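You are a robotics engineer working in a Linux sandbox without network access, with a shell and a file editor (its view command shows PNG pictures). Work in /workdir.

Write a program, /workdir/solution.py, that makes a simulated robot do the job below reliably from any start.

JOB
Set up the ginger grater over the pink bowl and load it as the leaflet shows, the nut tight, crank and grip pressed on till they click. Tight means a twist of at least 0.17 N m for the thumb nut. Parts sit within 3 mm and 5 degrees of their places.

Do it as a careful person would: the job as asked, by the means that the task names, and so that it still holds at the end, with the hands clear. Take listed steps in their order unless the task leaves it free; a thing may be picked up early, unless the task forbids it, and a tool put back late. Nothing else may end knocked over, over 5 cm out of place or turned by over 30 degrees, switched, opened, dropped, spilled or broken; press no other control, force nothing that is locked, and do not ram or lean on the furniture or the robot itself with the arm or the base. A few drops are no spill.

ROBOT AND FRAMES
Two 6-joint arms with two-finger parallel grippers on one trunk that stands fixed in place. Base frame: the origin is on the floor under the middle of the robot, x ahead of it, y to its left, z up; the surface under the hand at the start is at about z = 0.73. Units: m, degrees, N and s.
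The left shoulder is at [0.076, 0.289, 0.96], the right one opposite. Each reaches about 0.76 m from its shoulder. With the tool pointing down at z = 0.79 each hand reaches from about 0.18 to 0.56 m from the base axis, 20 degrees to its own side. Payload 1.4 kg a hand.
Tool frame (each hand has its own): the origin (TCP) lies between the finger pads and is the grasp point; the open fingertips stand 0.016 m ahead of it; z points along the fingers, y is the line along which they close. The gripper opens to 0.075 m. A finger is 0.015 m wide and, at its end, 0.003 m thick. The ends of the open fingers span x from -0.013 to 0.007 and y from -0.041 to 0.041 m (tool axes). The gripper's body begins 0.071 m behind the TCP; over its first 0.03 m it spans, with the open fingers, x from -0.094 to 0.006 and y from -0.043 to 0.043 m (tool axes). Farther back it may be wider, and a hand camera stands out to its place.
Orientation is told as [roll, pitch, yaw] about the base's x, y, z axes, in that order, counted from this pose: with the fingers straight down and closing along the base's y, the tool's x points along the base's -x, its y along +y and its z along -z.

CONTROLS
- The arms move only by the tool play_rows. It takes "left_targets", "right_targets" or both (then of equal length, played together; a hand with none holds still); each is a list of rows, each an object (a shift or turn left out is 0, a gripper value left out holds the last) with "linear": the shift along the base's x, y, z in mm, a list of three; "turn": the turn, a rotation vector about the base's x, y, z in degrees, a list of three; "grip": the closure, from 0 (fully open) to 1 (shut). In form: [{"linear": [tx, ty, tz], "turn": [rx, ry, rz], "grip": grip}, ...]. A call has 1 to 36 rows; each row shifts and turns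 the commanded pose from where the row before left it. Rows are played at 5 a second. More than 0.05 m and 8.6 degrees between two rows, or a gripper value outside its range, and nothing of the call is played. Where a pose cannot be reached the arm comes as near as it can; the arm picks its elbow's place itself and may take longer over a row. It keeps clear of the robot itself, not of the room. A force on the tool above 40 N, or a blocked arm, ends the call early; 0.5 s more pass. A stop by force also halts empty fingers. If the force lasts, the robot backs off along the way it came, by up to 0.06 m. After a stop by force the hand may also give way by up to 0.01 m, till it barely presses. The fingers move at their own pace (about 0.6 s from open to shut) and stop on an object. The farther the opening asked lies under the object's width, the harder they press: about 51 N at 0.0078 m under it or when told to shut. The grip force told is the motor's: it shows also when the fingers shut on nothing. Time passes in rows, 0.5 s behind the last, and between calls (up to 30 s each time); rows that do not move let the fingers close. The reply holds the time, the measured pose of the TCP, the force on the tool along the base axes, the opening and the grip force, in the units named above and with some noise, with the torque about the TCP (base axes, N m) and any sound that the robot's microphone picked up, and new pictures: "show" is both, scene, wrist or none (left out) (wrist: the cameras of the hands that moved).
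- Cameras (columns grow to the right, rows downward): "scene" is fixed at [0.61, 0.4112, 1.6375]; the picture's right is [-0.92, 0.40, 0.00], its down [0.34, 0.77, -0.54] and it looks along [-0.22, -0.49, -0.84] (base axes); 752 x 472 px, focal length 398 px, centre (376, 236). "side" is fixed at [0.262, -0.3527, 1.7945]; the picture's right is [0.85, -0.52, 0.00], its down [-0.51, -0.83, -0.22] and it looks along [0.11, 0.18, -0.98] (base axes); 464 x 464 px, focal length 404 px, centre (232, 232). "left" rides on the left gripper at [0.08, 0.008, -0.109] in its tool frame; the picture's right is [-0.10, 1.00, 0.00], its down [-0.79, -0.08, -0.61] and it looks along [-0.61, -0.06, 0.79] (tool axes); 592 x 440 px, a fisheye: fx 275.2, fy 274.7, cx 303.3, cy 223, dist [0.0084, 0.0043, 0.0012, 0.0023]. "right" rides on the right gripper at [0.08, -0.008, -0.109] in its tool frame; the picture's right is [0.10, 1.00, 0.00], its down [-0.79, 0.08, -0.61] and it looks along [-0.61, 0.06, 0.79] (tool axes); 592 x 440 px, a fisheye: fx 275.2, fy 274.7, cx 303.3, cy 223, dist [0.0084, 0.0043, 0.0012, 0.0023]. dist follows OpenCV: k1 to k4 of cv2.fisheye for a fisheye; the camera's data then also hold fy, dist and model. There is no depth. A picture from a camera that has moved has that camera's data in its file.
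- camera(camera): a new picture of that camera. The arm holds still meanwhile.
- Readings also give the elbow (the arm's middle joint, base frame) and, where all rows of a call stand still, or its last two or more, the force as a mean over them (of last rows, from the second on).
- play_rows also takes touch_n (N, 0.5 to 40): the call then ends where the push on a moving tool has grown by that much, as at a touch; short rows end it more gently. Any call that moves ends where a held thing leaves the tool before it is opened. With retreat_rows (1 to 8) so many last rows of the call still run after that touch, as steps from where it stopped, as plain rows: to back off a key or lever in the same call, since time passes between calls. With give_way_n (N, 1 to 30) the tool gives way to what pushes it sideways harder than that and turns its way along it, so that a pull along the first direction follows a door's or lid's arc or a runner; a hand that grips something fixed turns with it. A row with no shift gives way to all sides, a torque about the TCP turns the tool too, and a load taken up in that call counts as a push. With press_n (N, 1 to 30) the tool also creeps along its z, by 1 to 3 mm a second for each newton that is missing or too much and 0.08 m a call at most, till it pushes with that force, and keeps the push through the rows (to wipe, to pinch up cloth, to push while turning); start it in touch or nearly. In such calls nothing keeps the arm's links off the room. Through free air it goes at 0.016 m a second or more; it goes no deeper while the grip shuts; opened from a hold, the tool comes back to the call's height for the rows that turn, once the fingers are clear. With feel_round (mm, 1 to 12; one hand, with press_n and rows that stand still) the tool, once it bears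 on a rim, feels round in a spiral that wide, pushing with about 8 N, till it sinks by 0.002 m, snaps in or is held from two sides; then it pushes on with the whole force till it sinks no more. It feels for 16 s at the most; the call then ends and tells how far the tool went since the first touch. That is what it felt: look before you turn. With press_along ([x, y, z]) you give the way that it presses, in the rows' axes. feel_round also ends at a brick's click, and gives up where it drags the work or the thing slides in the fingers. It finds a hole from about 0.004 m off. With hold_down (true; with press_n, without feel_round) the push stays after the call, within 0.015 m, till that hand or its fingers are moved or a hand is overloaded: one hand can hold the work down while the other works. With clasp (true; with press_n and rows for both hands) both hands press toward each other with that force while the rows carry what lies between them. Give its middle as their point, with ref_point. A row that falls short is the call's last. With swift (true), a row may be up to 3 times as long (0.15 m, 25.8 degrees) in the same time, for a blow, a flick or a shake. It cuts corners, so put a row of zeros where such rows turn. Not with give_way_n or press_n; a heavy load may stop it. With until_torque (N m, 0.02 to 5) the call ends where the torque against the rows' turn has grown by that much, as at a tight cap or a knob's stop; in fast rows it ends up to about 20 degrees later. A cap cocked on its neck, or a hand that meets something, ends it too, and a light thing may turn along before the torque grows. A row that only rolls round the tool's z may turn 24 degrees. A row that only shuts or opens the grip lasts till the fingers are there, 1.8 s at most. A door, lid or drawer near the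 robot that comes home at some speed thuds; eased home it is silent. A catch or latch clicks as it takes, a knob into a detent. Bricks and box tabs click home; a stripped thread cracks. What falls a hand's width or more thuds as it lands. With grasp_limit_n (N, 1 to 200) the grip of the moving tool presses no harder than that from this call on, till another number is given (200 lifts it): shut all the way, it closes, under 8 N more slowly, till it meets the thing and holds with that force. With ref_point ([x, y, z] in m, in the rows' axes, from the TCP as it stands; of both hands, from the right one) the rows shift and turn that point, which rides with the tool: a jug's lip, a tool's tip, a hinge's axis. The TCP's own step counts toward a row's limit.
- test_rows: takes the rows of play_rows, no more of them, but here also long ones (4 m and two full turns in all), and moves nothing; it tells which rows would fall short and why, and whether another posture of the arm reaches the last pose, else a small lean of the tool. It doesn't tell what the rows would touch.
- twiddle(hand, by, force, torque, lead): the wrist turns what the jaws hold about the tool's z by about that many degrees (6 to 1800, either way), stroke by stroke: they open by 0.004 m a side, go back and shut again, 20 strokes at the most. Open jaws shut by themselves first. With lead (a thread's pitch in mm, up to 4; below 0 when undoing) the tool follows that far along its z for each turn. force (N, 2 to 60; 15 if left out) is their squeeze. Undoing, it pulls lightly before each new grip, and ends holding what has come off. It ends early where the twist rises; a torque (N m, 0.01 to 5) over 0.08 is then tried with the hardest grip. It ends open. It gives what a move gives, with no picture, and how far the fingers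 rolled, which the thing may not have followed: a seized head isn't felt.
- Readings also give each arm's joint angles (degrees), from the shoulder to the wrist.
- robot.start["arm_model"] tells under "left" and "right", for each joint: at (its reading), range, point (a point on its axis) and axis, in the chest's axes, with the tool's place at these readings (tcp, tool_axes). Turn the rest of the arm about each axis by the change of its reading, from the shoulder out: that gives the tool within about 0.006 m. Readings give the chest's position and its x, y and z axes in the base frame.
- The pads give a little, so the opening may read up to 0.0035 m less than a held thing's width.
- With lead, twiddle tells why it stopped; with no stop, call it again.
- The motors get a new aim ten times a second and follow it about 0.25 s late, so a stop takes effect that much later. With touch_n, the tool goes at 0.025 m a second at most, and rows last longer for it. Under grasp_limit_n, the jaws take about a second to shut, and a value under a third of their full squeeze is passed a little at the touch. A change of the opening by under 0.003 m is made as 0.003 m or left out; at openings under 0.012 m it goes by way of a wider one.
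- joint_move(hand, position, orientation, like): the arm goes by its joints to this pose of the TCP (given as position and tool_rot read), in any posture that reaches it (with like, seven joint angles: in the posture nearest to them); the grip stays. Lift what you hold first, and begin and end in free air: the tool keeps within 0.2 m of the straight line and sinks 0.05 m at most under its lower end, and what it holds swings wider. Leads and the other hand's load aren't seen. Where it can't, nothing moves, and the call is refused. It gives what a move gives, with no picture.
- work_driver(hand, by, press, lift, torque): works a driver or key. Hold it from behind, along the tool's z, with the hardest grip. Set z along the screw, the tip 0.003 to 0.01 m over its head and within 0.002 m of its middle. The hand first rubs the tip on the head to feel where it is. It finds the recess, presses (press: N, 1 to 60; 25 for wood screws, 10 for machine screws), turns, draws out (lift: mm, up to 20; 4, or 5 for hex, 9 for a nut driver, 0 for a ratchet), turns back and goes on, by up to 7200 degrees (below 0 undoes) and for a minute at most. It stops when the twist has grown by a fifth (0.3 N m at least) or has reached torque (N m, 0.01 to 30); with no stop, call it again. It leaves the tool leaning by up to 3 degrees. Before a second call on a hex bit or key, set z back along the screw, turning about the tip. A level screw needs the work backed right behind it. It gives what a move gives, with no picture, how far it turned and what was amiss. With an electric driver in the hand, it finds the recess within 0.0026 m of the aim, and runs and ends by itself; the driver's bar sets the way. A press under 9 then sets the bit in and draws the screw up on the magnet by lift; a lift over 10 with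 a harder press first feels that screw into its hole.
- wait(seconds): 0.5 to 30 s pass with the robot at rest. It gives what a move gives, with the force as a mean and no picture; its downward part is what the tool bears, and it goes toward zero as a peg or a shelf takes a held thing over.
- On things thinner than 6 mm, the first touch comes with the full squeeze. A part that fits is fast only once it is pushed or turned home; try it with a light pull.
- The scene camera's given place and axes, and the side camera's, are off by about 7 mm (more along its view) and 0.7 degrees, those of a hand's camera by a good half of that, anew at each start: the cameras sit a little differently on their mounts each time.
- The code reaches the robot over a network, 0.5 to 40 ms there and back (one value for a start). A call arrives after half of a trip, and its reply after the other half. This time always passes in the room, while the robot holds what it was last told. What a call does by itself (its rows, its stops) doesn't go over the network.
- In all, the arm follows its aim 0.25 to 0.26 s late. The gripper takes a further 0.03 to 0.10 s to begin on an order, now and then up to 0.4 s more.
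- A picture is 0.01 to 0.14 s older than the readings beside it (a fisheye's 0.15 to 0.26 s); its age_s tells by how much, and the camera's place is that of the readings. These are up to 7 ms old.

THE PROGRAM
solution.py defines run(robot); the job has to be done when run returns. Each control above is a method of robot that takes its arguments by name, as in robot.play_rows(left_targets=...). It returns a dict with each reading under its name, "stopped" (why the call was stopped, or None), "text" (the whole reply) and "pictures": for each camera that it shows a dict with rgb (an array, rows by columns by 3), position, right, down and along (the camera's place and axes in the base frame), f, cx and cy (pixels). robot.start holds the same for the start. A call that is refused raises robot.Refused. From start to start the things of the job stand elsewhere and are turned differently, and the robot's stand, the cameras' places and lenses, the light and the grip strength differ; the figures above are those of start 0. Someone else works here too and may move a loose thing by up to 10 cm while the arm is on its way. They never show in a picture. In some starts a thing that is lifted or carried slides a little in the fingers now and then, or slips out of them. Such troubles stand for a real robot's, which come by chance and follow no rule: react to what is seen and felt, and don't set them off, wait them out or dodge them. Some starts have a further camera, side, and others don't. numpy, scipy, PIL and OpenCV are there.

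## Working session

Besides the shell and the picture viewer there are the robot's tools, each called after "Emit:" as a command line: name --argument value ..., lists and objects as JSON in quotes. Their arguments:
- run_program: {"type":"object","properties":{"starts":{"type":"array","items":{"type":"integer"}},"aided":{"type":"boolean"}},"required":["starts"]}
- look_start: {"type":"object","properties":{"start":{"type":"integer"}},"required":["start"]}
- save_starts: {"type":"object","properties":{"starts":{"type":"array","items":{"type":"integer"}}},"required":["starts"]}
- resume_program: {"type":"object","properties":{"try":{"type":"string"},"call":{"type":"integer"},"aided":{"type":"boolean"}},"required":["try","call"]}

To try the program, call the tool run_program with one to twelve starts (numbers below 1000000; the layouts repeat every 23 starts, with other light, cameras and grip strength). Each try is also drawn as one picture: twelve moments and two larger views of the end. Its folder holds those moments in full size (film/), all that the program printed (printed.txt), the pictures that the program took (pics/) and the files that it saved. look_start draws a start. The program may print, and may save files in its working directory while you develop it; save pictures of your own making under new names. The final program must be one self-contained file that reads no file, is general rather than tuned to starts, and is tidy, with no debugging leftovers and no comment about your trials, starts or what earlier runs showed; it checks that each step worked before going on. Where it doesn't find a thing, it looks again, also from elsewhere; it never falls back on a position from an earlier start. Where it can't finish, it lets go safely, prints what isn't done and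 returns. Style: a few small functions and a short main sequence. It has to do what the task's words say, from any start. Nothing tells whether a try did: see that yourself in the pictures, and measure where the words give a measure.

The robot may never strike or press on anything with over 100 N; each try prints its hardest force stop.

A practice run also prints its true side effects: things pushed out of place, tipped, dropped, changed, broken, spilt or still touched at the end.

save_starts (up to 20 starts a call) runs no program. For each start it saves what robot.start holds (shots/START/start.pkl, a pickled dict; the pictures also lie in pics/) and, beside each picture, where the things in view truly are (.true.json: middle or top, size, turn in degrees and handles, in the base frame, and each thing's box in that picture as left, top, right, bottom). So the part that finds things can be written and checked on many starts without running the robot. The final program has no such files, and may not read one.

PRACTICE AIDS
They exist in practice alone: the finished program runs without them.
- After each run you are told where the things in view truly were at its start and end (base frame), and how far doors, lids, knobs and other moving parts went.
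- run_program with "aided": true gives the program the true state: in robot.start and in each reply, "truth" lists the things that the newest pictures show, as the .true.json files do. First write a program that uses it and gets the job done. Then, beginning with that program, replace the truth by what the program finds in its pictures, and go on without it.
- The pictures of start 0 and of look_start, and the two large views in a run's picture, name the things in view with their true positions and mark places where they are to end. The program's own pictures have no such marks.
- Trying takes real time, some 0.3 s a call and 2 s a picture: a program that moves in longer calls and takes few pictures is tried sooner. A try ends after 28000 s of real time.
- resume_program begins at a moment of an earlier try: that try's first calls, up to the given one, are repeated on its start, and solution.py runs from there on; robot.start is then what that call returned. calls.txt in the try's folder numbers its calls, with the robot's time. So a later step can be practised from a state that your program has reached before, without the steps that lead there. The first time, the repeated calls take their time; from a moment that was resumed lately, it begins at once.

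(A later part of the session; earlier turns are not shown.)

View /workdir/v/one.png

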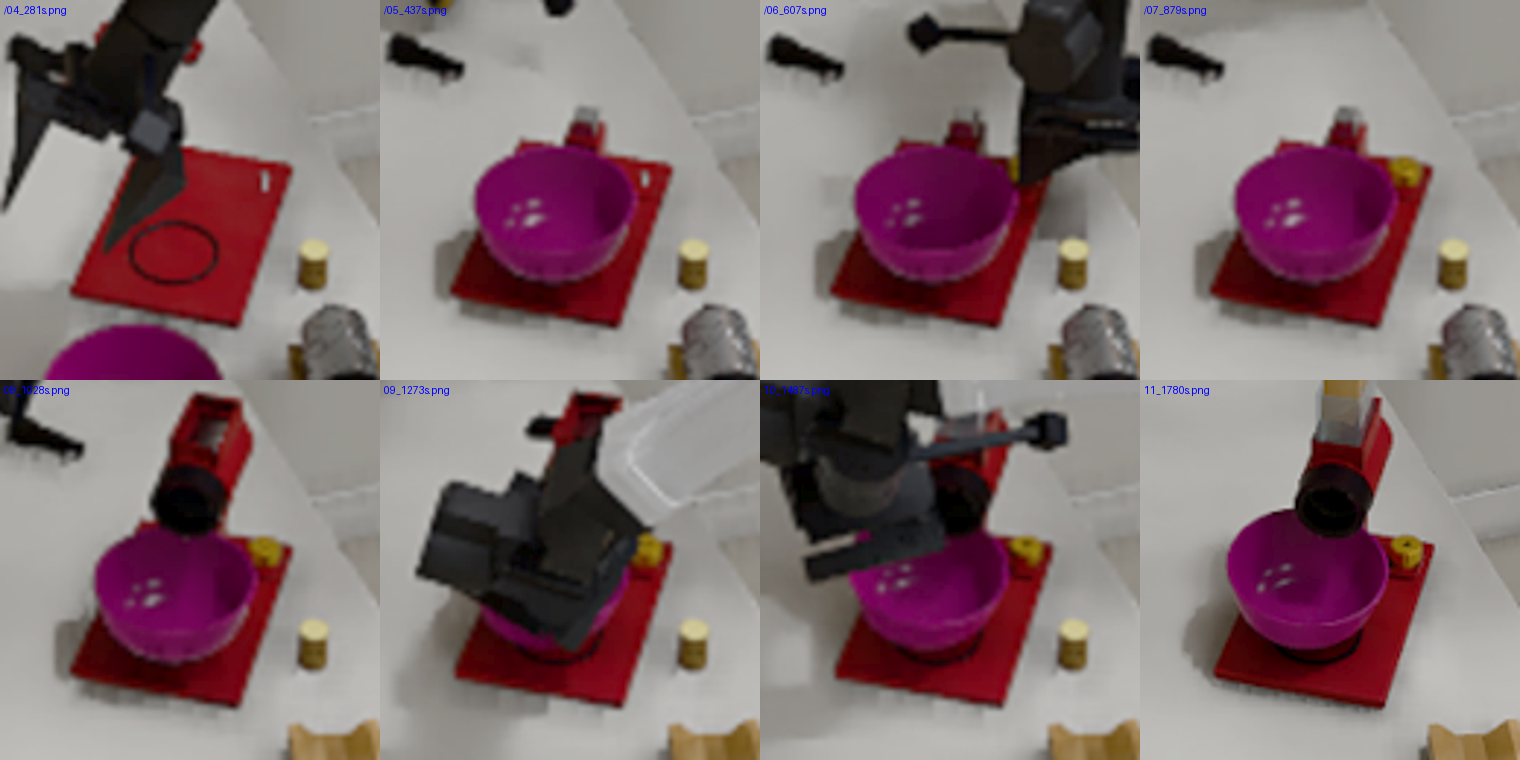

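```bash
cd /workdir; cat src/78_crank*; ls runs/080_start256/pics | grep png | sort -n | awk -F_ '$1>=720 && $1<=930' | tr '\n' ' '
```

```text
# ---------------------------------------------------------------- the drum, the crank and its grip

DRUM_PLACE = shift(-2.8, 0, 52.3) @ turn("y", -90)
CRANK_PLACE = shift(z=-44.6) @ turn("x", 180) @ turn("z", -90)
GRIP_PLACE = shift(56, 0, 14)
HUB_HIDDEN = np.where(CRANK.grasps[:, 0, 0] > 0, 20, 0)
CRANK_GRAZED = 100 * np.maximum(GRIP.grasps[:, 2, 2] + 0.42, 0) ** 2


def fit_drum(world):
    """Slides the drum in, rolled as far as the arm's reach calls for."""
    seats = [Seat(world.drum, world.housing, DRUM_PLACE @ turn("z", -roll), 70, push=6, clear=38, mouth=-25, short=10, arm=world.left)
             for roll in (0, 9, 18, 27)]
    lifting = np.minimum(grasp_costs(world.left, world.drum, [world.drum.pose], LIFT)[0], 20)
    fit_part(min(seats, key=lambda seat: (lifting + seat.costs(world.left)).min() + seats.index(seat) / 3))


def back_drum(world, angle=0):
    """Takes hold of the drum with the left hand, and keeps it pushed into the housing."""
    arm, drum, way = world.left, world.drum, -world.drum.pose[:3, 2]
    take_hold(arm, drum, *best_grasp(arm, drum, DRUM, (8 if angle else 28) * way, angle))
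    drive({arm: arm.read})
    slide(arm, way, 20, 6)
    drive({arm: arm.read + arm.strain(arm.read, 3 * way)})
    drum.put(world.housing, DRUM_PLACE @ turn("z", yaw_of(inv(DRUM_PLACE) @ drum.place)), spread(0.6, 0.6, 1.5, 1, 1, 3))
    world.housing.loosen(spread(0.7, 1))


def press_crank(arm, crank):
    """Presses the hub on with the fingertips, while the other hand pushes back, till it clicks."""
    world, way = arm.world, -crank.pose[:3, 2]
    touch, _ = best_grasp(arm, crank, HUB_PRESS, 25 * way)
    set_jaws(arm, 0)
    travel(arm, arm.joints_for(crank.pose @ shift(z=35) @ touch))
    for height in (15, 0, -3):
        look(arm, world.housing, crank)
        glide(arm, crank.pose @ shift(z=height) @ touch)
    settle(arm, crank.pose @ shift(z=-3) @ touch)
    slide(arm, way, 15, 2)
    starts = {each: each.read for each in world.arms}
    for force in itertools.takewhile(lambda _: not world.clicked, range(5, 36, 3)):
        pushes = {arm: force * way, arm.other: -(force + 4) * way}
        drive({each: start + each.strain(start, pushes[each]) for each, start in starts.items()}, 0.1)
    drive({arm: starts[arm], arm.other: starts[arm.other] + arm.other.strain(starts[arm.other], -3 * way)}, 0.15)
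    glide(arm, shift(*-40 * way) @ arm.pose)


def confirm_click(seat):
    if not seat.thing.world.clicked:
        confirm(seat)
        raise Setback(f"the {seat.thing.name} does not click")
    seat.thing.put(seat.host, seat.place @ turn("z", yaw_of(inv(seat.place) @ seat.thing.place)), spread(0.4, 0.4, 1, 1, 1, 3))


def fit_crank(world):
    seat = Seat(world.crank, world.drum, CRANK_PLACE, 13.9, push=3, short=14, handicap=HUB_HIDDEN, arm=world.right)
    if not world.crank.fitted:
        level_shaft(world)
        later = Seat(world.grip, world.drum, CRANK_PLACE @ GRIP_PLACE, 16, short=8, handicap=CRANK_GRAZED, arm=world.right)
        fetch(world.grip, later.costs, pick_up=False)
        carry_to(fetch(world.crank, seat.costs), seat)
        world.clicked = False
    if not world.left.busy:
        back_drum(world)
    if not world.crank.fitted:
        insert(world.right, seat)
    if not world.clicked:
        press_crank(world.right, world.crank)
    confirm_click(seat)


def fit_grip(world):
    """Slides the grip on its pin, and squeezes it home with the jaws across it and the crank."""
    arm, grip = world.right, world.grip
    seat = Seat(grip, world.crank, GRIP_PLACE, 16, push=3, short=8, handicap=CRANK_GRAZED, arm=arm)
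    if not grip.fitted:
        world.clicked = False
        crank_angle(world)
        fit_part(seat)
    if not world.clicked:
        take_hold(arm, grip, *best_grasp(arm, grip, GRIP_CLAMP))
        let_go(arm)
    confirm_click(seat)


def crank_angle(world):
    """Finds how the drum is turned, by the crank or by the bare shaft. Tells how far it has to go on clockwise till the crank hangs down."""
    arm, drum, hub = world.right, world.drum, world.drum.pose @ CRANK_PLACE
    riders = [t for t in (world.crank, world.grip) if t.fitted]
    point_camera(arm, hub[:3, 3], riders[:1], hub[:3, :2].T, 170 if riders else 120)
    view, things = photograph(arm), riders or [drum]
    observe(view, world.housing, world.column, world.base)
    turns = turn("z", np.arange(-180, 180, 6) if riders else np.arange(-58, 32, 3) - yaw_of(inv(DRUM_PLACE) @ drum.place))
    group, blockers = [(t.shape, inv(things[0].pose) @ t.pose) for t in things], blockers_for(view.camera.pose, things, [arm])
    merits = [fit(view, group, guess, spread(2, 2, 2, 1, 1, 2), guess, 0, blockers).merit
              for guess in inv(view.camera.pose) @ drum.pose @ turns @ inv(drum.pose) @ things[0].pose]
    drum.put(world.housing, drum.place @ turns[np.argmax(merits)], spread(0.5, 0.5, 1.5, 0.5, 0.5, 5))
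    if observe(view, things[0]).score < SEEN and riders:
        raise Setback("the crank is not seen on its shaft")
    return yaw_of(inv(world.crank.pose if riders else drum.pose @ CRANK_PLACE) @ turn("y", 90))


def turn_drum(world, angle):
    back_drum(world, angle)
    twist(world.left, world.drum.pose, angle, 4, 4)
    let_go(world.left)


def level_shaft(world):
    """Turns the drum, if need be, till the crank can go on about level."""
    for _ in range(3):
        angle = crank_angle(world) + 103
        if abs(angle) < 20:
            return
        turn_drum(world, np.clip(angle, -25, 25))


def hang_crank(world):
    """Turns the drum till the crank hangs straight down, and leaves it pushed home."""
    if world.left.busy:
        let_go(world.left)
    for stroke in range(9):
        angle = np.clip(crank_angle(world), -25, 25)
        if abs(angle) < 3 * min(stroke, 2):
            return
        turn_drum(world, angle)
    raise Setback("the crank does not hang straight down")


724_left.png 728_left.png 730_right.png 731_right.png 734_left.png 735_right.png 738_left.png 739_right.png 770_left.png 771_right.png 774_right.png 779_right.png 782_right.png 784_right.png 786_right.png 793_right.png 795_right.png 810_right.png 812_right.png 816_right.png 818_right.png 820_right.png 826_right.png 828_right.png 842_right.png 845_right.png 847_right.png 849_right.png 853_right.png 859_left.png 861_left.png 863_left.png 878_right.png 879_left.png 880_left.png 883_left.png 884_right.png 887_left.png 888_right.png 906_left.png 907_right.png 922_left.png 923_right.png 928_right.png 930_right.png 
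```

```bash
cd /workdir; cat src/60_arm* src/65_plan*
```

```text
# ---------------------------------------------------------------- moving the arms

MOUNT = {"left": from_step([80.2, 7.94, -108.6, -28.45, -31.37, 91.77]),
         "right": from_step([80.1, -7.85, -108.6, -30.56, -27.72, 81.11])}
PLAY = np.array([0.15, 0.2, 0.2, 0.7, 0.7, 0.7])
FRICTION = np.array([0.1, 0.3, 0.25, 0.2, 0.15, 0.15])


class Arm(Frame):
    """The frame of a tool. The soft joints have an aim and a reading, and truly stand an error off the reading."""

    def __init__(self, world, side):
        super().__init__(Frame(world, shift(*SHOULDER[side]), spread(4, 0.7)), EYE, spread(1, 1, 1, 2.2, 2.2, 2.7))
        self.side, self.error, self.camera = side, np.zeros(6), Frame(self, MOUNT[side], spread(0))
        self.aim = self.read = self.reading()
        self.busy, self.pinch, self.mishaps = False, 0.0, np.zeros((0, 6))
        self.follow()

    def reading(self):
        roll, pitch, yaw = self.world.reply[self.side + "_tool_rot"]
        position = np.multiply(self.world.reply[self.side + "_position"], 1000)
        return joints_for(self.side, shift(*position) @ turn("z", yaw) @ turn("y", pitch) @ turn("x", roll) @ turn("y", 180))

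    def follow(self):
        before, self.read, self.width = self.read, self.reading(), self.world.reply[self.side + "_width"] * 1000
        self.loosen(spread(*PLAY) * min(abs(self.read - before).max() / 60, 1))
        self.correct(0)

    def own_slopes(self):
        return joint_slopes(self.side, self.read + self.error)

    def correct(self, step):
        self.error = self.error + step
        self.place = shift(*-SHOULDER[self.side]) @ links(self.side, self.read + self.error)[-1]

    def links(self, joints):
        return self.parent.pose @ shift(*-SHOULDER[self.side]) @ np.array(links(self.side, joints + self.error))

    def joints_for(self, tool):
        return joints_for(self.side, shift(*SHOULDER[self.side]) @ inv(self.parent.pose) @ tool) - self.error

    def strain(self, joints, force, point=(0, 0, 10)):
        """How far the aim has to lead the joints for a point of the tool to push with a force."""
        *frames, tool = self.links(joints)
        point = tool[..., :3, :3] @ point + tool[..., :3, 3]
        return np.stack([(np.cross(point - frame[..., :3, 3], force) * frame[..., :3, axis]).sum(-1)
                         for frame, axis in zip(frames, (2, 1, 1, 1, 2, 0))], -1) / STIFFNESS

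    def sag(self, joints):
        return self.strain(joints, (0, 0, self.held.kind.weight if self.held else 0))

    @property
    def push(self):
        """The force that the tool exerts, beyond bearing its load."""
        slopes, lead = self.strain(self.read, np.eye(3)), self.aim - self.read - self.sag(self.read)
        return np.linalg.lstsq((slopes / FRICTION).T, lead / FRICTION, rcond=None)[0]

    @property
    def lag(self):
        return norm((self.links(self.aim - self.sag(self.read))[-1] - self.pose)[:3, 3])

    def shun(self):
        self.mishaps = np.vstack([self.mishaps, self.read])

    def dread(self, joints):
        """How often something went wrong near each set of joint angles."""
        return (cdist(joints * (2, 2, 2, 1, 1, 1), self.mishaps * (2, 2, 2, 1, 1, 1), "chebyshev") < 24).sum(1)

    def fingers(self):
        return [(FINGER, np.diag([1, side, 1, 1]) @ shift(y=self.width / 2)) for side in (1, -1)]

    @property
    def held(self):
        return next((thing for thing in self.world.things if thing.parent is self), None)


def note(world, reply):
    """Takes in what a move gave."""
    world.reply = reply
    world.clicked |= "snap" in reply["text"] or "click" in reply["text"]
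    for arm in world.arms:
        arm.follow()
        if reply["stopped"] or f"{arm.side} hand out of reach" in reply["text"]:
            arm.aim = arm.read
    for arm in world.arms:
        if arm.held and arm.pinch and (arm.width < max(0.4 * arm.pinch, arm.pinch - 4) or "left the tool" in reply["text"]):
            feel_slip(arm, arm.held)
    if reply["stopped"]:
        raise Setback(f"a move was stopped: {reply['stopped']}")


def feel_slip(arm, thing):
    """Shuts the jaws anew to feel whether a thing that has slid is still between them."""
    least, arm.pinch = min(0.4 * arm.pinch, 2), 0.0
    for _ in range(2):
        with contextlib.suppress(Setback):
            set_jaws(arm, 0, thing.kind.squeeze)
    if arm.width < least:
        lose(thing)
        raise Setback(f"the {thing.name} slipped out of the fingers")
    arm.pinch = arm.width
    thing.loosen(spread(6, 10))
    raise Setback(f"the {thing.name} slid in the fingers")


def rows_for(arm, path):
    tools = links(arm.side, path)[-1]
    return [dict(linear=(b - a)[:3, 3].tolist(), turn=to_step(b @ inv(a))[3:].tolist()) for a, b in zip(tools, tools[1:])]


def play(paths):
    """Takes the aim of one arm, or of both, along a path of joint angles."""
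    world = next(iter(paths)).world
    rows = {arm: rows_for(arm, np.array([arm.aim, *path])) for arm, path in paths.items()}
    for first in range(0, max(map(len, rows.values())), 36):
        reply = world.robot.play_rows(**{arm.side + "_targets": rows[arm][first:first + 36] for arm in rows})
        for arm, path in paths.items():
            arm.aim = path[:first + 36][-1]
        note(world, reply)
        if "would meet" in world.reply["text"]:
            arm.shun()
            raise Blocked("the robot was in its own way")


def drive(aims, pace=1.0, still=0):
    """Moves the aim of one arm, or of both, straight to new joint angles."""
    rough = [row for arm, aim in aims.items() for row in rows_for(arm, np.linspace(arm.aim, aim, 9))]
    count = int(8 * max(max(norm(row["linear"]) / 32, norm(row["turn"]) / 6.4) for row in rough) / pace) + 1
    shares = np.minimum(np.arange(1, count + still + 1) / count, 1)
    shares -= 0.04 * np.sin(2 * np.pi * shares) + 0.015 * np.sin(4 * np.pi * shares)
    play({arm: arm.aim + np.outer(shares, aim - arm.aim) for arm, aim in aims.items()})


def set_jaws(arm, width, squeeze=200):
    rows = [dict(grip=float(np.clip(1 - width / 75, 0, 1))), {}]
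    note(arm.world, arm.world.robot.play_rows(**{arm.side + "_targets": rows}, grasp_limit_n=squeeze))


def ease(arm, aim, pace):
    """Moves the aim, and takes it back if the tool meets something."""
    drive({arm: aim}, pace)
    if norm(arm.push) > 8 and arm.lag > 5:
        drive({arm: arm.read + arm.sag(arm.read)})
        arm.shun()
        raise Blocked(f"the {arm.side} hand met something")


def nudge(arm, tool):
    """Moves the aim by nearly as much as the tool is off a pose."""
    ease(arm, arm.aim + 0.8 * (arm.joints_for(tool) - arm.read), 0.25)


def slide(arm, way, length, push, stride=4):
    """Moves the tool along a line, pushing harder where it sticks. Tells how far it got."""
    start, trim, gone, force = arm.pose, arm.aim - arm.read, 0.0, 0.0
    with contextlib.suppress(Blocked):
        while force <= push and gone < length:
            goal = arm.joints_for(shift(*way * min(gone + stride, length + 1.5)) @ start)
            drive({arm: goal + trim + arm.strain(goal, force * way)}, 0.15)
            before, gone = gone, (arm.pose - start)[:3, 3] @ way
            force = force + 1.5 if gone - before < 1.2 else max(force - 1.5, 0) if gone - before > 1.5 * stride else force
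    return gone


def settle(arm, tool, tolerance=0.8, tries=4):
    for _ in range(tries):
        miss = to_step(inv(tool) @ arm.pose)
        if norm(miss[:3]) < tolerance and norm(miss[3:]) < 1.5 * tolerance:
            return
        nudge(arm, tool)


def glide(arm, tool, pace=0.3):
    """A short, straight move through free air."""
    goal = np.clip(arm.joints_for(tool), LOWEST - 1, HIGHEST + 1)
    ease(arm, goal + arm.sag(goal) + FRICTION * np.tanh((goal - arm.read) / 0.3), pace)


def photograph(arm):
    return View(arm.world.robot.camera(camera=arm.side)["pictures"][arm.side], arm.camera)


def calibrate_camera(arm):
    """Finds how the camera sits on the hand from its picture of the open fingers."""
    view, guess = photograph(arm), inv(MOUNT[arm.side])
    doubt = carry(MOUNT[arm.side]) @ spread(4, 4, 6, 0.3, 0.3, 0.3) @ carry(MOUNT[arm.side]).T
    fits = [fit(view, arm.fingers(), guess, doubt, shift(z=z) @ guess, 24, reaches=(8, 4, 2, 2)) for z in (-10, -5, 0, 5, 10)]
    arm.camera.place, arm.lens = inv(max(fits, key=lambda found: found.merit).pose), view


# ---------------------------------------------------------------- keeping clear

def finger_balls():
    for z in (14.6, 9, 2, -7, -18, -32, -50):
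        radius = np.interp(z, (-58, -40, -14.5, 12.5), (11.5, 8.3, 3.2, 1.4))
        for x in np.linspace(radius - 5.6 - 0.8 * max(12.5 - z, 0), 8 - radius, 4):
            yield from ((x, radius, z, radius, 0.5), (x, -radius, z, radius, -0.5))


HAND_BALLS = np.array([*finger_balls(), *((x, y, -73, 18, 0) for x in (-80, -56, -32, -8) for y in (-29, 0, 29)),
                       (20, 0, -135, 12, 0), (50, 0, -128, 10, 0), (84, 0, -113, 21, 0), (-44, 0, -112, 32, 0), (-44, 0, -166, 38, 0),
                       (-15, 29, -54, 9, 0.5), (-15, -29, -54, 9, -0.5)])
ARM_BALLS = [(1, (0, 0, 170), 42), (1, (0, 0, 264), 52), *((2, (x, 0, 55), 45) for x in (60, 120, 180)),
             (3, (0, 0, 0), 50), (3, (70, 0, 66), 38), (3, (30, 0, 50), 38)]
TRUNK = Shape([box((-200, 154), both(440), (805, 880)), *(lathe([(860, 62), (1005, 62)], shift(60, y)) for y in (300, -300))])
FAR = 40.0


def hand_balls(tools, widths):
    centres = HAND_BALLS[:, :3] + np.multiply.outer(widths, np.outer(HAND_BALLS[:, 4], (0, 1, 0)))
    return at(tools, centres), HAND_BALLS[:, 3]


def arm_balls(arm, joints, widths, load=None):
    """Centres and radii of balls that fill the arm, and what it carries, at each set of joint angles."""
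    frames = arm.links(joints)
    balls = [(at(frames[link], [centre]), [radius]) for link, centre, radius in ARM_BALLS] + [hand_balls(frames[-1], widths)]
    if load:
        balls.append((at(frames[-1] @ load.place, load.kind.skin), np.full(len(load.kind.skin), 2)))
    return np.concatenate([centres for centres, _ in balls], -2), np.concatenate([radii for _, radii in balls])


def gap_to(placed, centres, radii):
    """For each set of balls, the least gap to any of the placed shapes."""
    points, sizes = centres.reshape(-1, 3), np.resize(radii, centres.size // 3)
    gaps = np.full(len(points), FAR)
    for shape, pose in placed:
        middle, reach = at(pose, shape.middle), abs(pose[:3, :3]) @ shape.half + FAR
        near = np.flatnonzero((abs(points[:, 0] - middle[0]) < reach[0] + sizes) & (abs(points[:, 1] - middle[1]) < reach[1] + sizes))
        local = at(inv(pose), points[near])
        gap = norm(np.maximum(abs(local - shape.middle) - shape.half, 0))
        close = gap - sizes[near] < 25
        gap[close] = np.maximum(gap[close], shape.gap(local[close]))
        gaps[near] = np.minimum(gaps[near], gap - sizes[near])
    return gaps.reshape(centres.shape[:-1]).min(-1)


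def obstacles(world, *ignored):
    return [(TRUNK, EYE)] + [(t.shape, t.pose) for t in world.things if t.known and t not in ignored]


def fence_gap(world, centres, radii):
    """How far each set of balls stays within a funnel round the robot and the parts; other things may stand beyond it."""
    inside = np.vstack([[(-300, -650), (-300, 650), (330, -480), (330, 480), (500, 0)], world.table,
                        *(t.middle[:2] for t in world.things if t.known > 1 and not len(world.table))])
    planes = ConvexHull(inside).equations
    beyond = (centres[..., :2] @ planes[:, :2].T + planes[:, 2]).max(-1)
    return (20 + 0.45 * (centres[..., 2] - TABLE) - beyond - radii).min(-1)


def gap_to_arm(arm, joints, centres, radii):
    others, sizes = arm_balls(arm, np.array(joints), arm.width)
    apart = [(cdist(centres.reshape(-1, 3), other) - sizes).min(1).reshape(len(centres), -1) for other in others]
    return (apart - radii).min((0, 2)) - 10


def clearance(arm, joints, booked=()):
    """For each set of joint angles, how far the arm and its load stay from everything, and from where the other arm will be."""
    centres, radii = arm_balls(arm, joints, arm.width, arm.held)
    return np.min([gap_to(obstacles(arm.world, arm.held), centres, radii), gap_to_arm(arm.other, [arm.other.read, *booked], centres, radii),
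                   (centres[..., 2] - radii).min(1) - TABLE, fence_gap(arm.world, centres, radii) + 20], 0)


def waypoints(arm, ends):
    """Joint angles over the two ends of a way, and round about the line between them."""
    chance = arm.world.chance
    lifts = shift(*chance.uniform(20, 160, 50) * chance.normal((0, 0, 1), (0.3, 0.3, 0), (50, 3)).T)
    lifted = arm.joints_for(lifts @ np.tile(arm.links(ends)[-1], (25, 1, 1)) @ shift(z=-chance.exponential(25, 50)))
    between = ends[0] + chance.uniform(-0.2, 1.2, (300, 1)).clip(0, 1) * (ends[1] - ends[0])
    between += chance.uniform(3, 35, (300, 1)) * chance.normal((0, -0.5, 0, 0, 0, 0), 1, (300, 6))
    return np.clip(np.vstack([lifted, between]), LOWEST + 3, HIGHEST - 3)


def route(arm, goal, margin=24):
    """Joint angles to pass through on the way to the goal."""
    ends = np.array([arm.read, goal])
    tight = clearance(arm, ends)

    def free(path):
        return clearance(arm, path) >= np.minimum((tight - 3 + margin / 40 * cdist(path, ends, "chebyshev")).min(1), margin)

    nodes = waypoints(arm, ends)
    nodes = np.vstack([ends, nodes[free(nodes)][:130]])
    lengths, tried = cdist(nodes, nodes) + 15, set()
    for _ in range(500):
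        cost, toward = dijkstra(lengths, indices=1, return_predecessors=True)
        if np.isinf(cost[0]):
            break
        stops = [0]
        while stops[-1] != 1:
            stops.append(toward[stops[-1]])
        for a, b in zip(stops, stops[1:]):
            if (a, b) not in tried and not free(np.linspace(nodes[a], nodes[b], 4 + int(norm(nodes[a] - nodes[b]) / 2.5))).all():
                lengths[[a, b]] += 3
                lengths[a, b] = lengths[b, a] = np.inf
                break
            tried.add((a, b))
        else:
            return nodes[stops[1:]]
    if margin < 10:
        raise Blocked(f"the {arm.side} arm has no free way")
    return route(arm, goal, margin - 8)


def travel(arm, goal):
    """Goes round all things to new joint angles. An empty arm in free air shows where its aim truly is."""
    if arm.busy and not arm.held:
        raise Blocked(f"the {arm.side} hand holds on to something")
    for joints in route(arm, goal):
        drive({arm: joints + arm.sag(joints)}, 0.4 if arm.held else 1, still=1)
        if abs(arm.read - joints).max() > 5 and arm.lag > 10:
            drive({arm: arm.read})
            arm.shun()
            raise Blocked(f"the {arm.side} arm was held up")
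    if not arm.held:
        arm.aim = arm.read + np.clip(arm.aim - arm.read, -1.5 * FRICTION, 1.5 * FRICTION)


def rest(arm):
    joints = np.array([math.copysign(20, SHOULDER[arm.side][1]), -10, 110, 65, 0, 0])
    if abs(arm.read - joints).max() > 3 and not arm.busy:
        travel(arm, joints)


def viewpoints(arm, target, things, across, nearest, booked):
    """Joint angles from which the arm's camera sees much of the things, looking across the given directions; best first."""
    low, high, chance = np.array([-180, 110, -180, nearest, -30, -35]), np.array([180, 180, 180, nearest + 200, -8, 35]), arm.world.chance

    def rate(draws):
        bearing, lean, roll, distance, up, aside = (low + (high - low) * draws).T
        eyes = (shift(*target) @ turn("z", bearing) @ turn("y", lean) @ turn("z", roll)
                @ shift(z=-distance) @ turn("x", up) @ turn("y", aside))
        joints = arm.joints_for(eyes @ inv(arm.camera.place))
        marks = sum(1.5 * np.log(norm(np.cross(unit(target - eyes[:, :3, 3]), way)) + 0.1) for way in across)
        marks = marks - np.log(distance) - norm(joints - arm.read) / 400 - arm.dread(joints) - 99
        fine = slack(joints) > 4
        marks[fine] += 99 + np.minimum(clearance(arm, joints[fine], booked) - 24, 0)
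        return marks, joints, eyes

    def seen(eye):
        lines = [visible_lines(arm.lens, [(t.shape, EYE)], inv(eye) @ t.pose, blockers_for(eye, [t], [arm.other])) for t in things]
        return sum(np.log(weights.sum() + 1) for *_, weights, _ in lines)

    draws = chance.uniform(0, 1, (4000, 6))
    draws = draws[np.argsort(-rate(draws)[0])[:30]]
    for scale in np.geomspace(0.15, 0.04, 8):
        tries = np.clip(draws + np.linspace(0, scale, 16)[:, None, None] * chance.normal(0, (0.4, 1, 0.4, 2, 3, 3), (16, 30, 6)), 0, 1)
        draws = tries[rate(tries.reshape(-1, 6))[0].reshape(16, 30).argmax(0), np.arange(30)]
    found = [(mark + seen(eye), joints) for mark, joints, eye in zip(*rate(draws)) if mark > -14]
    return [joints for _, joints in sorted(found, key=lambda pair: -pair[0])]


def point_camera(arm, target, things=(), across=(), nearest=150, booked=()):
    for joints in viewpoints(arm, target, things, across, nearest, booked)[:5]:
        with contextlib.suppress(Blocked):
            return travel(arm, joints)
    raise Blocked(f"the {arm.side} camera finds no place to look from")
```

```bash
cd /workdir; python3 - <<'E'
from PIL import Image, ImageDraw
import glob
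ns=[734,738,739,770,771,774,859,861,863,879,878,884]
im=Image.new('RGB',(4*400,3*297))
for i,n in enumerate(ns):
    f=glob.glob(f'runs/080_start256/pics/{n}_*.png')[0]
    p=Image.open(f).convert('RGB').resize((400,297),Image.BICUBIC).point(lambda x:255*(x/255)**.7)
    ImageDraw.Draw(p).text((4,4),f[-13:],fill=(0,255,255)); im.paste(p,(400*(i%4),297*(i//4)))
im.save('v/one.png')
E
sed -n '736,772p;856,880p' runs/080_start256/calls.txt | tr '\n' ';'; cat src/67_grasps*
```

```text
736 1045.3 s play_rows;737 1046.1 s play_rows;738 1046.8 s play_rows;739 1048.0 s play_rows;740 1049.5 s play_rows;741 1049.5 s camera;742 1057.1 s play_rows;743 1057.2 s camera;744 1058.5 s play_rows;745 1059.2 s play_rows;746 1060.0 s play_rows;747 1060.7 s play_rows;748 1061.4 s play_rows;749 1062.2 s play_rows;750 1062.9 s play_rows;751 1063.7 s play_rows;752 1064.6 s play_rows;753 1065.4 s play_rows;754 1066.6 s play_rows;755 1068.3 s play_rows;756 1070.8 s play_rows;757 1073.5 s play_rows;758 1073.6 s camera;759 1077.9 s play_rows;760 1077.9 s camera;761 1085.0 s play_rows;762 1087.4 s play_rows;763 1087.4 s camera;764 1088.9 s play_rows;765 1088.9 s camera;766 1090.1 s play_rows;767 1090.2 s camera;768 1091.0 s play_rows;769 1091.7 s play_rows;770 1092.5 s play_rows;771 1093.6 s play_rows;772 1095.1 s play_rows;856 1192.1 s play_rows;857 1192.9 s play_rows;858 1193.6 s play_rows;859 1194.4 s play_rows;860 1195.5 s play_rows;861 1196.2 s play_rows;862 1197.0 s play_rows;863 1198.1 s play_rows;864 1199.2 s play_rows;865 1200.6 s play_rows;866 1201.7 s play_rows;867 1203.5 s play_rows;868 1203.6 s camera;869 1204.7 s camera;870 1207.0 s play_rows;871 1210.2 s play_rows;872 1213.1 s play_rows;873 1213.1 s camera;874 1215.3 s play_rows;875 1215.3 s camera;876 1217.1 s play_rows;877 1217.2 s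 camera;878 1218.7 s play_rows;879 1219.5 s play_rows;880 1220.2 s play_rows;# ---------------------------------------------------------------- choosing grasps

LIFT = (0, 0, 35)


def opening(width, spare=24):
    return np.minimum(width + spare, 75)


@functools.cache
def sound_grasps(kind, aside=0):
    """Which of a kind's grasps keep the rest of the hand off the part, even if it is so far aside."""
    gaps = [gap_to([(kind.shape, EYE)], *hand_balls(kind.grasps @ shift(x, 0, -back), widths)) for x in both(aside)
            for back, widths in ((0, kind.widths + 6), (0, opening(kind.widths)), (15, opening(kind.widths)))]
    return np.min(gaps, 0) > 1


def elbow_room(arm, thing, joints, widths):
    """How much room the arm has round it while it handles a thing, for each set of joint angles."""
    centres, radii = arm_balls(arm, joints, widths)
    gaps = [gap_to(obstacles(arm.world, thing), centres, radii), 4 * ((centres[..., 2] - 1.2 * radii).min(1) - TABLE),
            15 + fence_gap(arm.world, centres, radii) / 4]
    return np.min(gaps + [gap_to_arm(arm.other, [arm.other.read], centres, radii)] if arm.other.busy else gaps, 0)


def blind(arm, thing, tools):
    """Whether other things hide the thing from the hand's camera just before each grasp."""
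    sight = at(tools, np.linspace(arm.camera.place[:3, 3] - (0, 0, 50), (8, 0, -12), 12))
    return gap_to(obstacles(arm.world, thing), sight, np.full(12, 4)) < 0


def grasp_costs(arm, thing, poses, away, spare=24, push=(0, 0, 0), kind=None):
    """How awkward it is to hold the thing, by pose, fold and grasp, and to move it away so far."""
    kind = kind or thing.kind
    if len(poses) > 4:
        return np.vstack([grasp_costs(arm, thing, poses[i:i + 4], away, spare, push, kind) for i in range(0, len(poses), 4)])
    tools = (np.array(poses)[:, None] @ kind.folds)[:, :, None] @ kind.grasps
    costs = np.full(tools.shape[:3], np.inf)
    index = np.argwhere(sound_grasps(kind) & (tools[..., 2, 2] < 0.1))
    tools = tools[tuple(index.T)]
    joints = arm.joints_for(np.array([tools, tools @ shift(z=-45), shift(*away) @ tools]))
    strain = arm.strain(joints[0], push) if norm(push) else 0 * joints[0]
    room = np.minimum(slack(joints).min(0), slack(joints[0] + strain))
    keep = room > 2
    if keep.any():
        widths = np.tile(opening(kind.widths[index[keep, 2]], spare), 3)
        gap = elbow_room(arm, thing, joints[:, keep].reshape(-1, 6), widths).reshape(3, -1).min(0)
        tilt = np.degrees(np.arccos(np.clip(-tools[keep, 2, 2], -1, 1)))
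        effort = norm(strain[keep]) / 15 if norm(push) else tilt / 45
        risk = 4 * arm.dread(joints[1, keep]) + (6 * blind(arm, thing, tools[keep]) if away is LIFT else 0)
        costs[tuple(index[keep].T)] = np.where(gap > 2.5, 10 / room[keep] + 12 / np.maximum(gap, 1) + effort ** 2 + risk, np.inf)
    return costs + (kind.widths < 10) + ~sound_grasps(kind, 3)


def best_grasp(arm, thing, kind, push=(0, 0, 0), angle=0):
    """The tool's place, and the width, to push a fitted thing with, or to turn it clockwise."""
    before, after = grasp_costs(arm, thing, [thing.pose, thing.pose @ turn("z", -angle)], (0, 0, 0), 20, push, kind)
    costs = before + np.minimum(after, 10)
    if np.isinf(costs.min()):
        raise Setback(f"the {arm.side} hand cannot get at the {thing.name}")
    fold, grasp = np.unravel_index(costs.argmin(), costs.shape)
    return kind.folds[fold] @ kind.grasps[grasp], kind.widths[grasp]


def lifting_cost(thing, *without):
    """How awkward it is at best to pick a thing up, or would be without some others."""
    known = {other: other.known for other in without}
    for other in without:
        other.known = 0.0
    cost = min(grasp_costs(arm, thing, [thing.pose], LIFT).min() for arm in thing.world.arms if not arm.busy)
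    for other in without:
        other.known = known[other]
    return cost


def hindrance(thing):
    """The neighbour, if any, that has to make way before a thing can be picked up."""
    world, cost = thing.world, lifting_cost(thing)
    neighbours = [t for t in world.loose if t not in (thing, world.base, world.drum) and norm(t.middle - thing.middle) < 200]
    if cost > 7:
        costs = {t: lifting_cost(thing, t) + 7 for t in neighbours if lifting_cost(t) < 7}
        return min((t for t in costs if costs[t] < cost), key=costs.get, default=None)


def on_top(world, points):
    """How far each set of points lies within the part of the table that the things stood on at first."""
    planes = ConvexHull(world.table).equations
    return -(points[..., :2] @ planes[:, :2].T + planes[:, 2]).max((-2, -1))


def landings(thing, count):
    """Stances to put a thing down in. One that has fallen over may be let go aslant, so that it drops onto another side."""
    kind, chance = thing.kind, thing.world.chance
    if not thing.fallen:
        return kind.rests[0]
    ways = chance.choice([0, stance_near(kind.falls, thing.pose)[0]] * 3 + [*range(len(kind.falls))], count)
    slants = chance.integers(2, size=count) * np.where(ways, 22, 10)
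    poses = turn("x", slants) @ turn("z", chance.uniform(0, 360, count)) @ kind.falls[ways]
    return shift(z=-at(poses, kind.shape.corners)[..., 2].min(1)) @ poses


def room_round(thing, poses, *kept):
    """How far a thing in each pose is from all others, from the room that is kept free, and from the table's edge."""
    world, skins = thing.world, at(poses, thing.kind.skin)
    gaps = gap_to(obstacles(world, thing) + [(BASE.shape, pose) for pose in (*world.kept, *kept)], skins, np.zeros(skins.shape[1]))
    return np.minimum(gaps, on_top(world, skins) + 18)


def free_spots(thing, *kept):
    """Random poses on the table in which a thing has room."""
    world = thing.world
    tried, wanted = (5000, 900) if thing.fallen else (3000, 80)
    spots = world.chance.uniform(world.table.min(0), world.table.max(0), (tried, 2))
    spots = spots[np.hypot(spots[:, 0] - 60, abs(spots[:, 1]) - 300) < 580]
    poses = on_table(*spots.T, world.chance.uniform(0, 360, len(spots))) @ landings(thing, len(spots))
    gaps = room_round(thing, poses, *kept)
    return poses[gaps > np.clip(np.sort(gaps)[-wanted], 10, 30)][:max(wanted, 500)]


def at_rest(thing, pose):
    return on_table(*pose[:2, 3]) @ stance_near(thing.kind.falls, pose)[1]


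def spot_costs(arms, thing, spots):
    """How awkward it is to lift a thing, by arm, spot and grasp."""
    return np.hstack([[grasp_costs(arm, thing, some, LIFT).min(1) for arm in arms] for some in np.array_split(spots, 1 + len(spots) // 5)])


def next_hop(thing, goal):
    """The arm, grasp and width to pick a thing up with, and where to put it down for another grasp if that pays.
    The goal tells what each grasp costs each arm in the end."""
    arms = [arm for arm in thing.world.arms if not arm.busy]
    here = np.array([grasp_costs(arm, thing, [thing.pose], LIFT)[0] for arm in arms])
    here *= thing.world.chance.uniform(1, 1.15, here.shape)
    ahead = final = np.array([goal(arm) for arm in arms])
    if (here + final[:, None]).min() > 8:
        spots = free_spots(thing)[:3000 // len(thing.kind.folds)]
        down = spot_costs(arms, thing, spots)
        up = spot_costs(arms, thing, [at_rest(thing, spot) for spot in spots]) if thing.fallen else down
        toll = 2 + thing.fallen * 60 / room_round(thing, spots)
        for _ in range(3):
            via = down + ((up + ahead[:, None]).min((0, 2)) + toll)[:, None]
            ahead = np.minimum(final, via.min(1, initial=np.inf))
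    costs = here + ahead[:, None]
    if np.isinf(costs.min()):
        raise Setback(f"no grasp suits the {thing.name}")
    index, fold, grasp = np.unravel_index(costs.argmin(), costs.shape)
    stop = spots[via[index, :, grasp].argmin()] if ahead[index, grasp] < final[index, grasp] else None
    return arms[index], thing.kind.folds[fold] @ thing.kind.grasps[grasp], thing.kind.widths[grasp], stop
```

View /workdir/v/one.png

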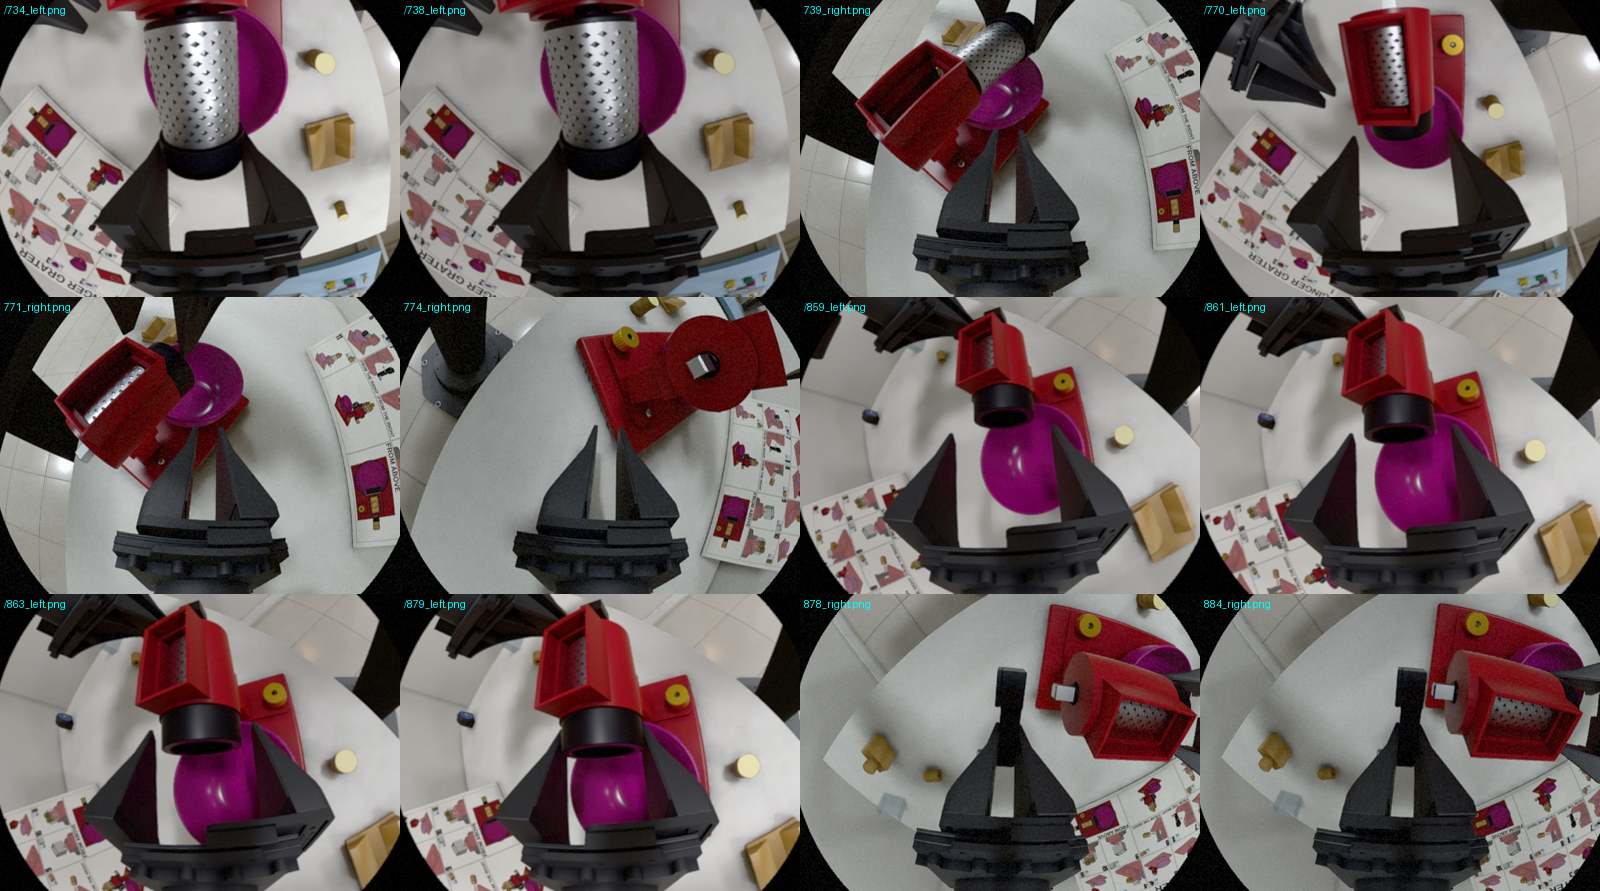

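```bash
cd /workdir; ls runs/080_start256/pics | grep left.png | sort -n | awk -F_ '$1>=850 && $1<=1100' | tr '\n' ' '; python3 - <<'E'
from PIL import Image, ImageDraw
import glob,json
ns=[863,879,880,887,906,922]
im=Image.new('RGB',(3*520,2*480))
for i,n in enumerate(ns):
    f=glob.glob(f'runs/080_start256/pics/{n}_*.png')[0]
    j=json.load(open(f[:-3]+'json')); print(n,j['position'],j['along'],j['right'])
    p=Image.open(f).convert('RGB').crop((200,110,500,387)).resize((520,480),Image.BICUBIC).point(lambda x:255*(x/255)**.6)
    ImageDraw.Draw(p).text((4,4),f[-13:],fill=(0,255,255)); im.paste(p,(520*(i%3),480*(i//3)))
im.save('v/one.png')
E
grep -n "camera" runs/080_start256/calls.txt | awk -F'[: ]' '$2>=855 && $2<=935 {printf "%s@%s ", $2,$3}'; grep -n "DRUM\b\|^BOWL\|def drum" src/30*
```

```text
859_left.png 861_left.png 863_left.png 879_left.png 880_left.png 883_left.png 887_left.png 906_left.png 922_left.png 1015_left.png 1016_left.png 1020_left.png 1024_left.png 1041_left.png 1067_left.png 1069_left.png 1071_left.png 863 [0.3961, 0.008, 0.9671] [0.2837, -0.4773, -0.8317] [-0.6554, 0.5366, -0.5315]
879 [0.3926, 0.0036, 0.9656] [0.2943, -0.4771, -0.8282] [-0.6599, 0.5255, -0.5371]
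880 [0.3925, 0.0036, 0.9656] [0.2943, -0.4771, -0.8282] [-0.6599, 0.5254, -0.5371]
887 [0.3925, 0.0036, 0.9656] [0.2943, -0.4771, -0.8281] [-0.6599, 0.5254, -0.5372]
906 [0.3925, 0.0036, 0.9656] [0.2946, -0.4773, -0.8279] [-0.6598, 0.5252, -0.5375]
922 [0.3926, 0.0036, 0.9655] [0.2942, -0.4776, -0.8279] [-0.6605, 0.5245, -0.5372]
868@1203.6 869@1204.7 873@1213.1 875@1215.3 877@1217.2 897@1241.7 899@1246.1 902@1251.4 905@1256.2 908@1264.7 911@1272.8 913@1277.7 917@1294.1 919@1295.6 921@1297.0 926@1302.0 929@1311.7 79:BOWL = Kind(bowl_shape(), [(4, pinch((59.5, 0, 52), 90, lean=8))], ROUND, squeeze=25, weight=1.2)
98:DRUM = Kind(Shape([lathe([(36.5, 28.5), (58.5, 28.5)]), lathe([(-33.4, 25.3), (36.5, 25.3)]),
104:DRUM.shape.patches.append(circle(shift(z=-33), 25.3, 24))
```

View /workdir/v/one.png

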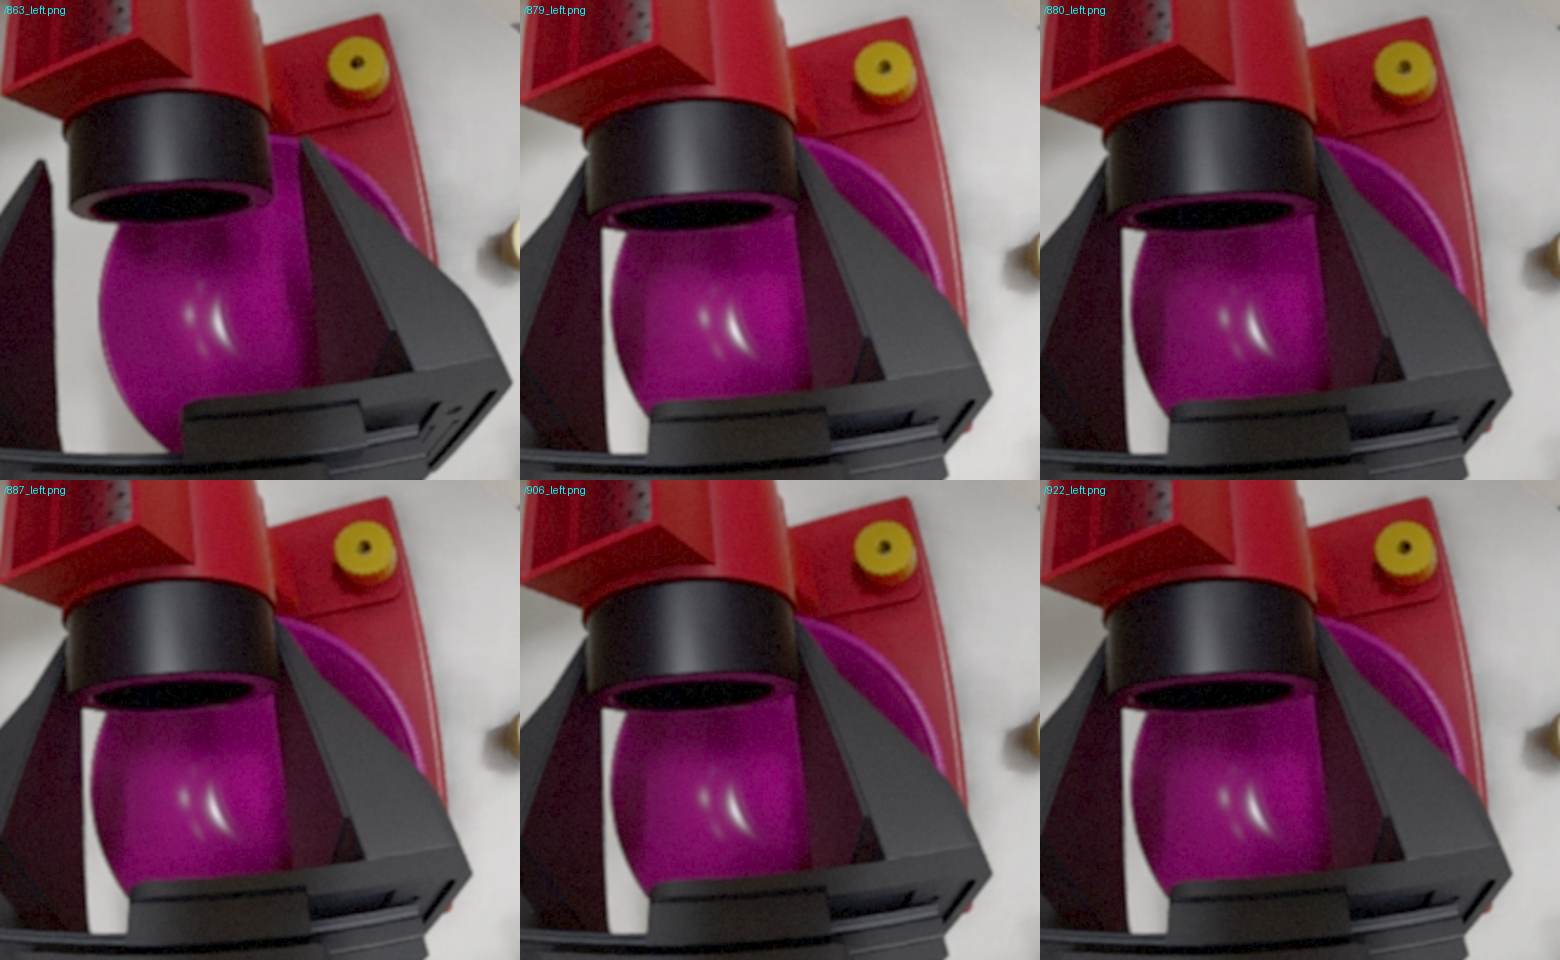

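```bash
cd /workdir/dev; cat > t_256.py <<'E'
exec(open('load.py').read())
from PIL import Image
run=sys.argv[1]; B=eval(sys.argv[2])
def pic(n):
    f=glob.glob(f'/workdir/runs/{run}/pics/{n}_*.png')[0]; j=json.load(open(f[:-3]+'json')); j['rgb']=np.array(Image.open(f).convert('RGB'))
    eye=np.eye(4); eye[:3,:3]=np.array([j['right'],j['down'],j['along']]).T; eye[:3,3]=np.array(j['position'])*1000
    u,_,vt=np.linalg.svd(eye[:3,:3]); eye[:3,:3]=u@vt
    return View(j,None),eye
col=shift(60,-11,15.2); hou=col@shift(-5.5,11,52); bw=shift(-39,0,15.7)
ims=[]
for n in sys.argv[3:]:
    v,eye=pic(n)
    group=[(BASE.shape,EYE),(COLUMN.shape,col),(HOUSING.shape,hou)]
    best=None
    for dy in (0,-6,6):
        g=inv(eye)@on_table(B[0],B[1],B[2]+dy)
        f=best_fit(v,group,g,spread(10,4),[(BOWL.shape,g@bw)])
        if best is None or f.merit>best.merit: best=f
    P=best.pose
    bl=[(HOUSING.shape,P@hou),(COLUMN.shape,P@col),(BASE.shape,P)]
    fb=best_fit(v,[(BOWL.shape,EYE)],P@bw,spread(9,9,2,2,2,0.1),bl)
    f0=best_fit(v,[(BOWL.shape,EYE)],P@bw,spread(1,1),bl)
    print(n,'base',round(best.score,2),(eye@P)[:3,3],round(yaw_of(eye@P),1),'bowl',round(fb.score,2),to_step(inv(P@bw)@fb.pose),'tight',round(f0.score,2))
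    ims.append(overlay(v,[(group,P),([(BOWL.shape,EYE)],P@bw)],400,text=n))
sheet(ims,4)
E
timeout 200 python3 t_256.py 080_start256 '(445,-67,-108)' 707 730 739 770 771 859 861 863
```

```text
707 base 0.31 [445.64 -46.72 728.56] -119.0 bowl 0.67 [-4.22  2.44  2.24  1.47  0.07  0.  ] tight 0.45
730 base 0.39 [435.18 -67.9  728.66] -120.4 bowl 0.48 [-8.16  4.35  1.06 -0.75  1.57  0.  ] tight 0.29
739 base 0.46 [435.99 -68.97 733.66] -121.5 bowl 0.52 [-6.12  1.84  1.49  0.1   0.95 -0.  ] tight 0.29
770 base 0.4 [434.4  -76.69 732.77] -124.1 bowl 0.63 [-12.94   2.71   3.49   3.34   2.99  -0.01] tight 0.07
771 base 0.31 [443.51 -68.79 732.9 ] -115.7 bowl 0.79 [-5.61 -1.44  0.86 -1.31  1.95  0.  ] tight 0.34
859 base 0.59 [437.83 -63.9  732.26] -124.0 bowl 0.82 [-2.68 -0.76  4.85  1.89 -0.14 -0.  ] tight 0.53
861 base 0.3 [436.5  -62.56 729.38] -118.3 bowl 0.73 [ 0.64  8.67  3.13  2.33 -0.93 -0.01] tight 0.09
863 base 0.24 [439.15 -60.8  727.46] -120.1 bowl 0.53 [ 5.91 15.22  0.95 -1.08  0.18  0.  ] tight 0.11
```

View /workdir/v/a.png

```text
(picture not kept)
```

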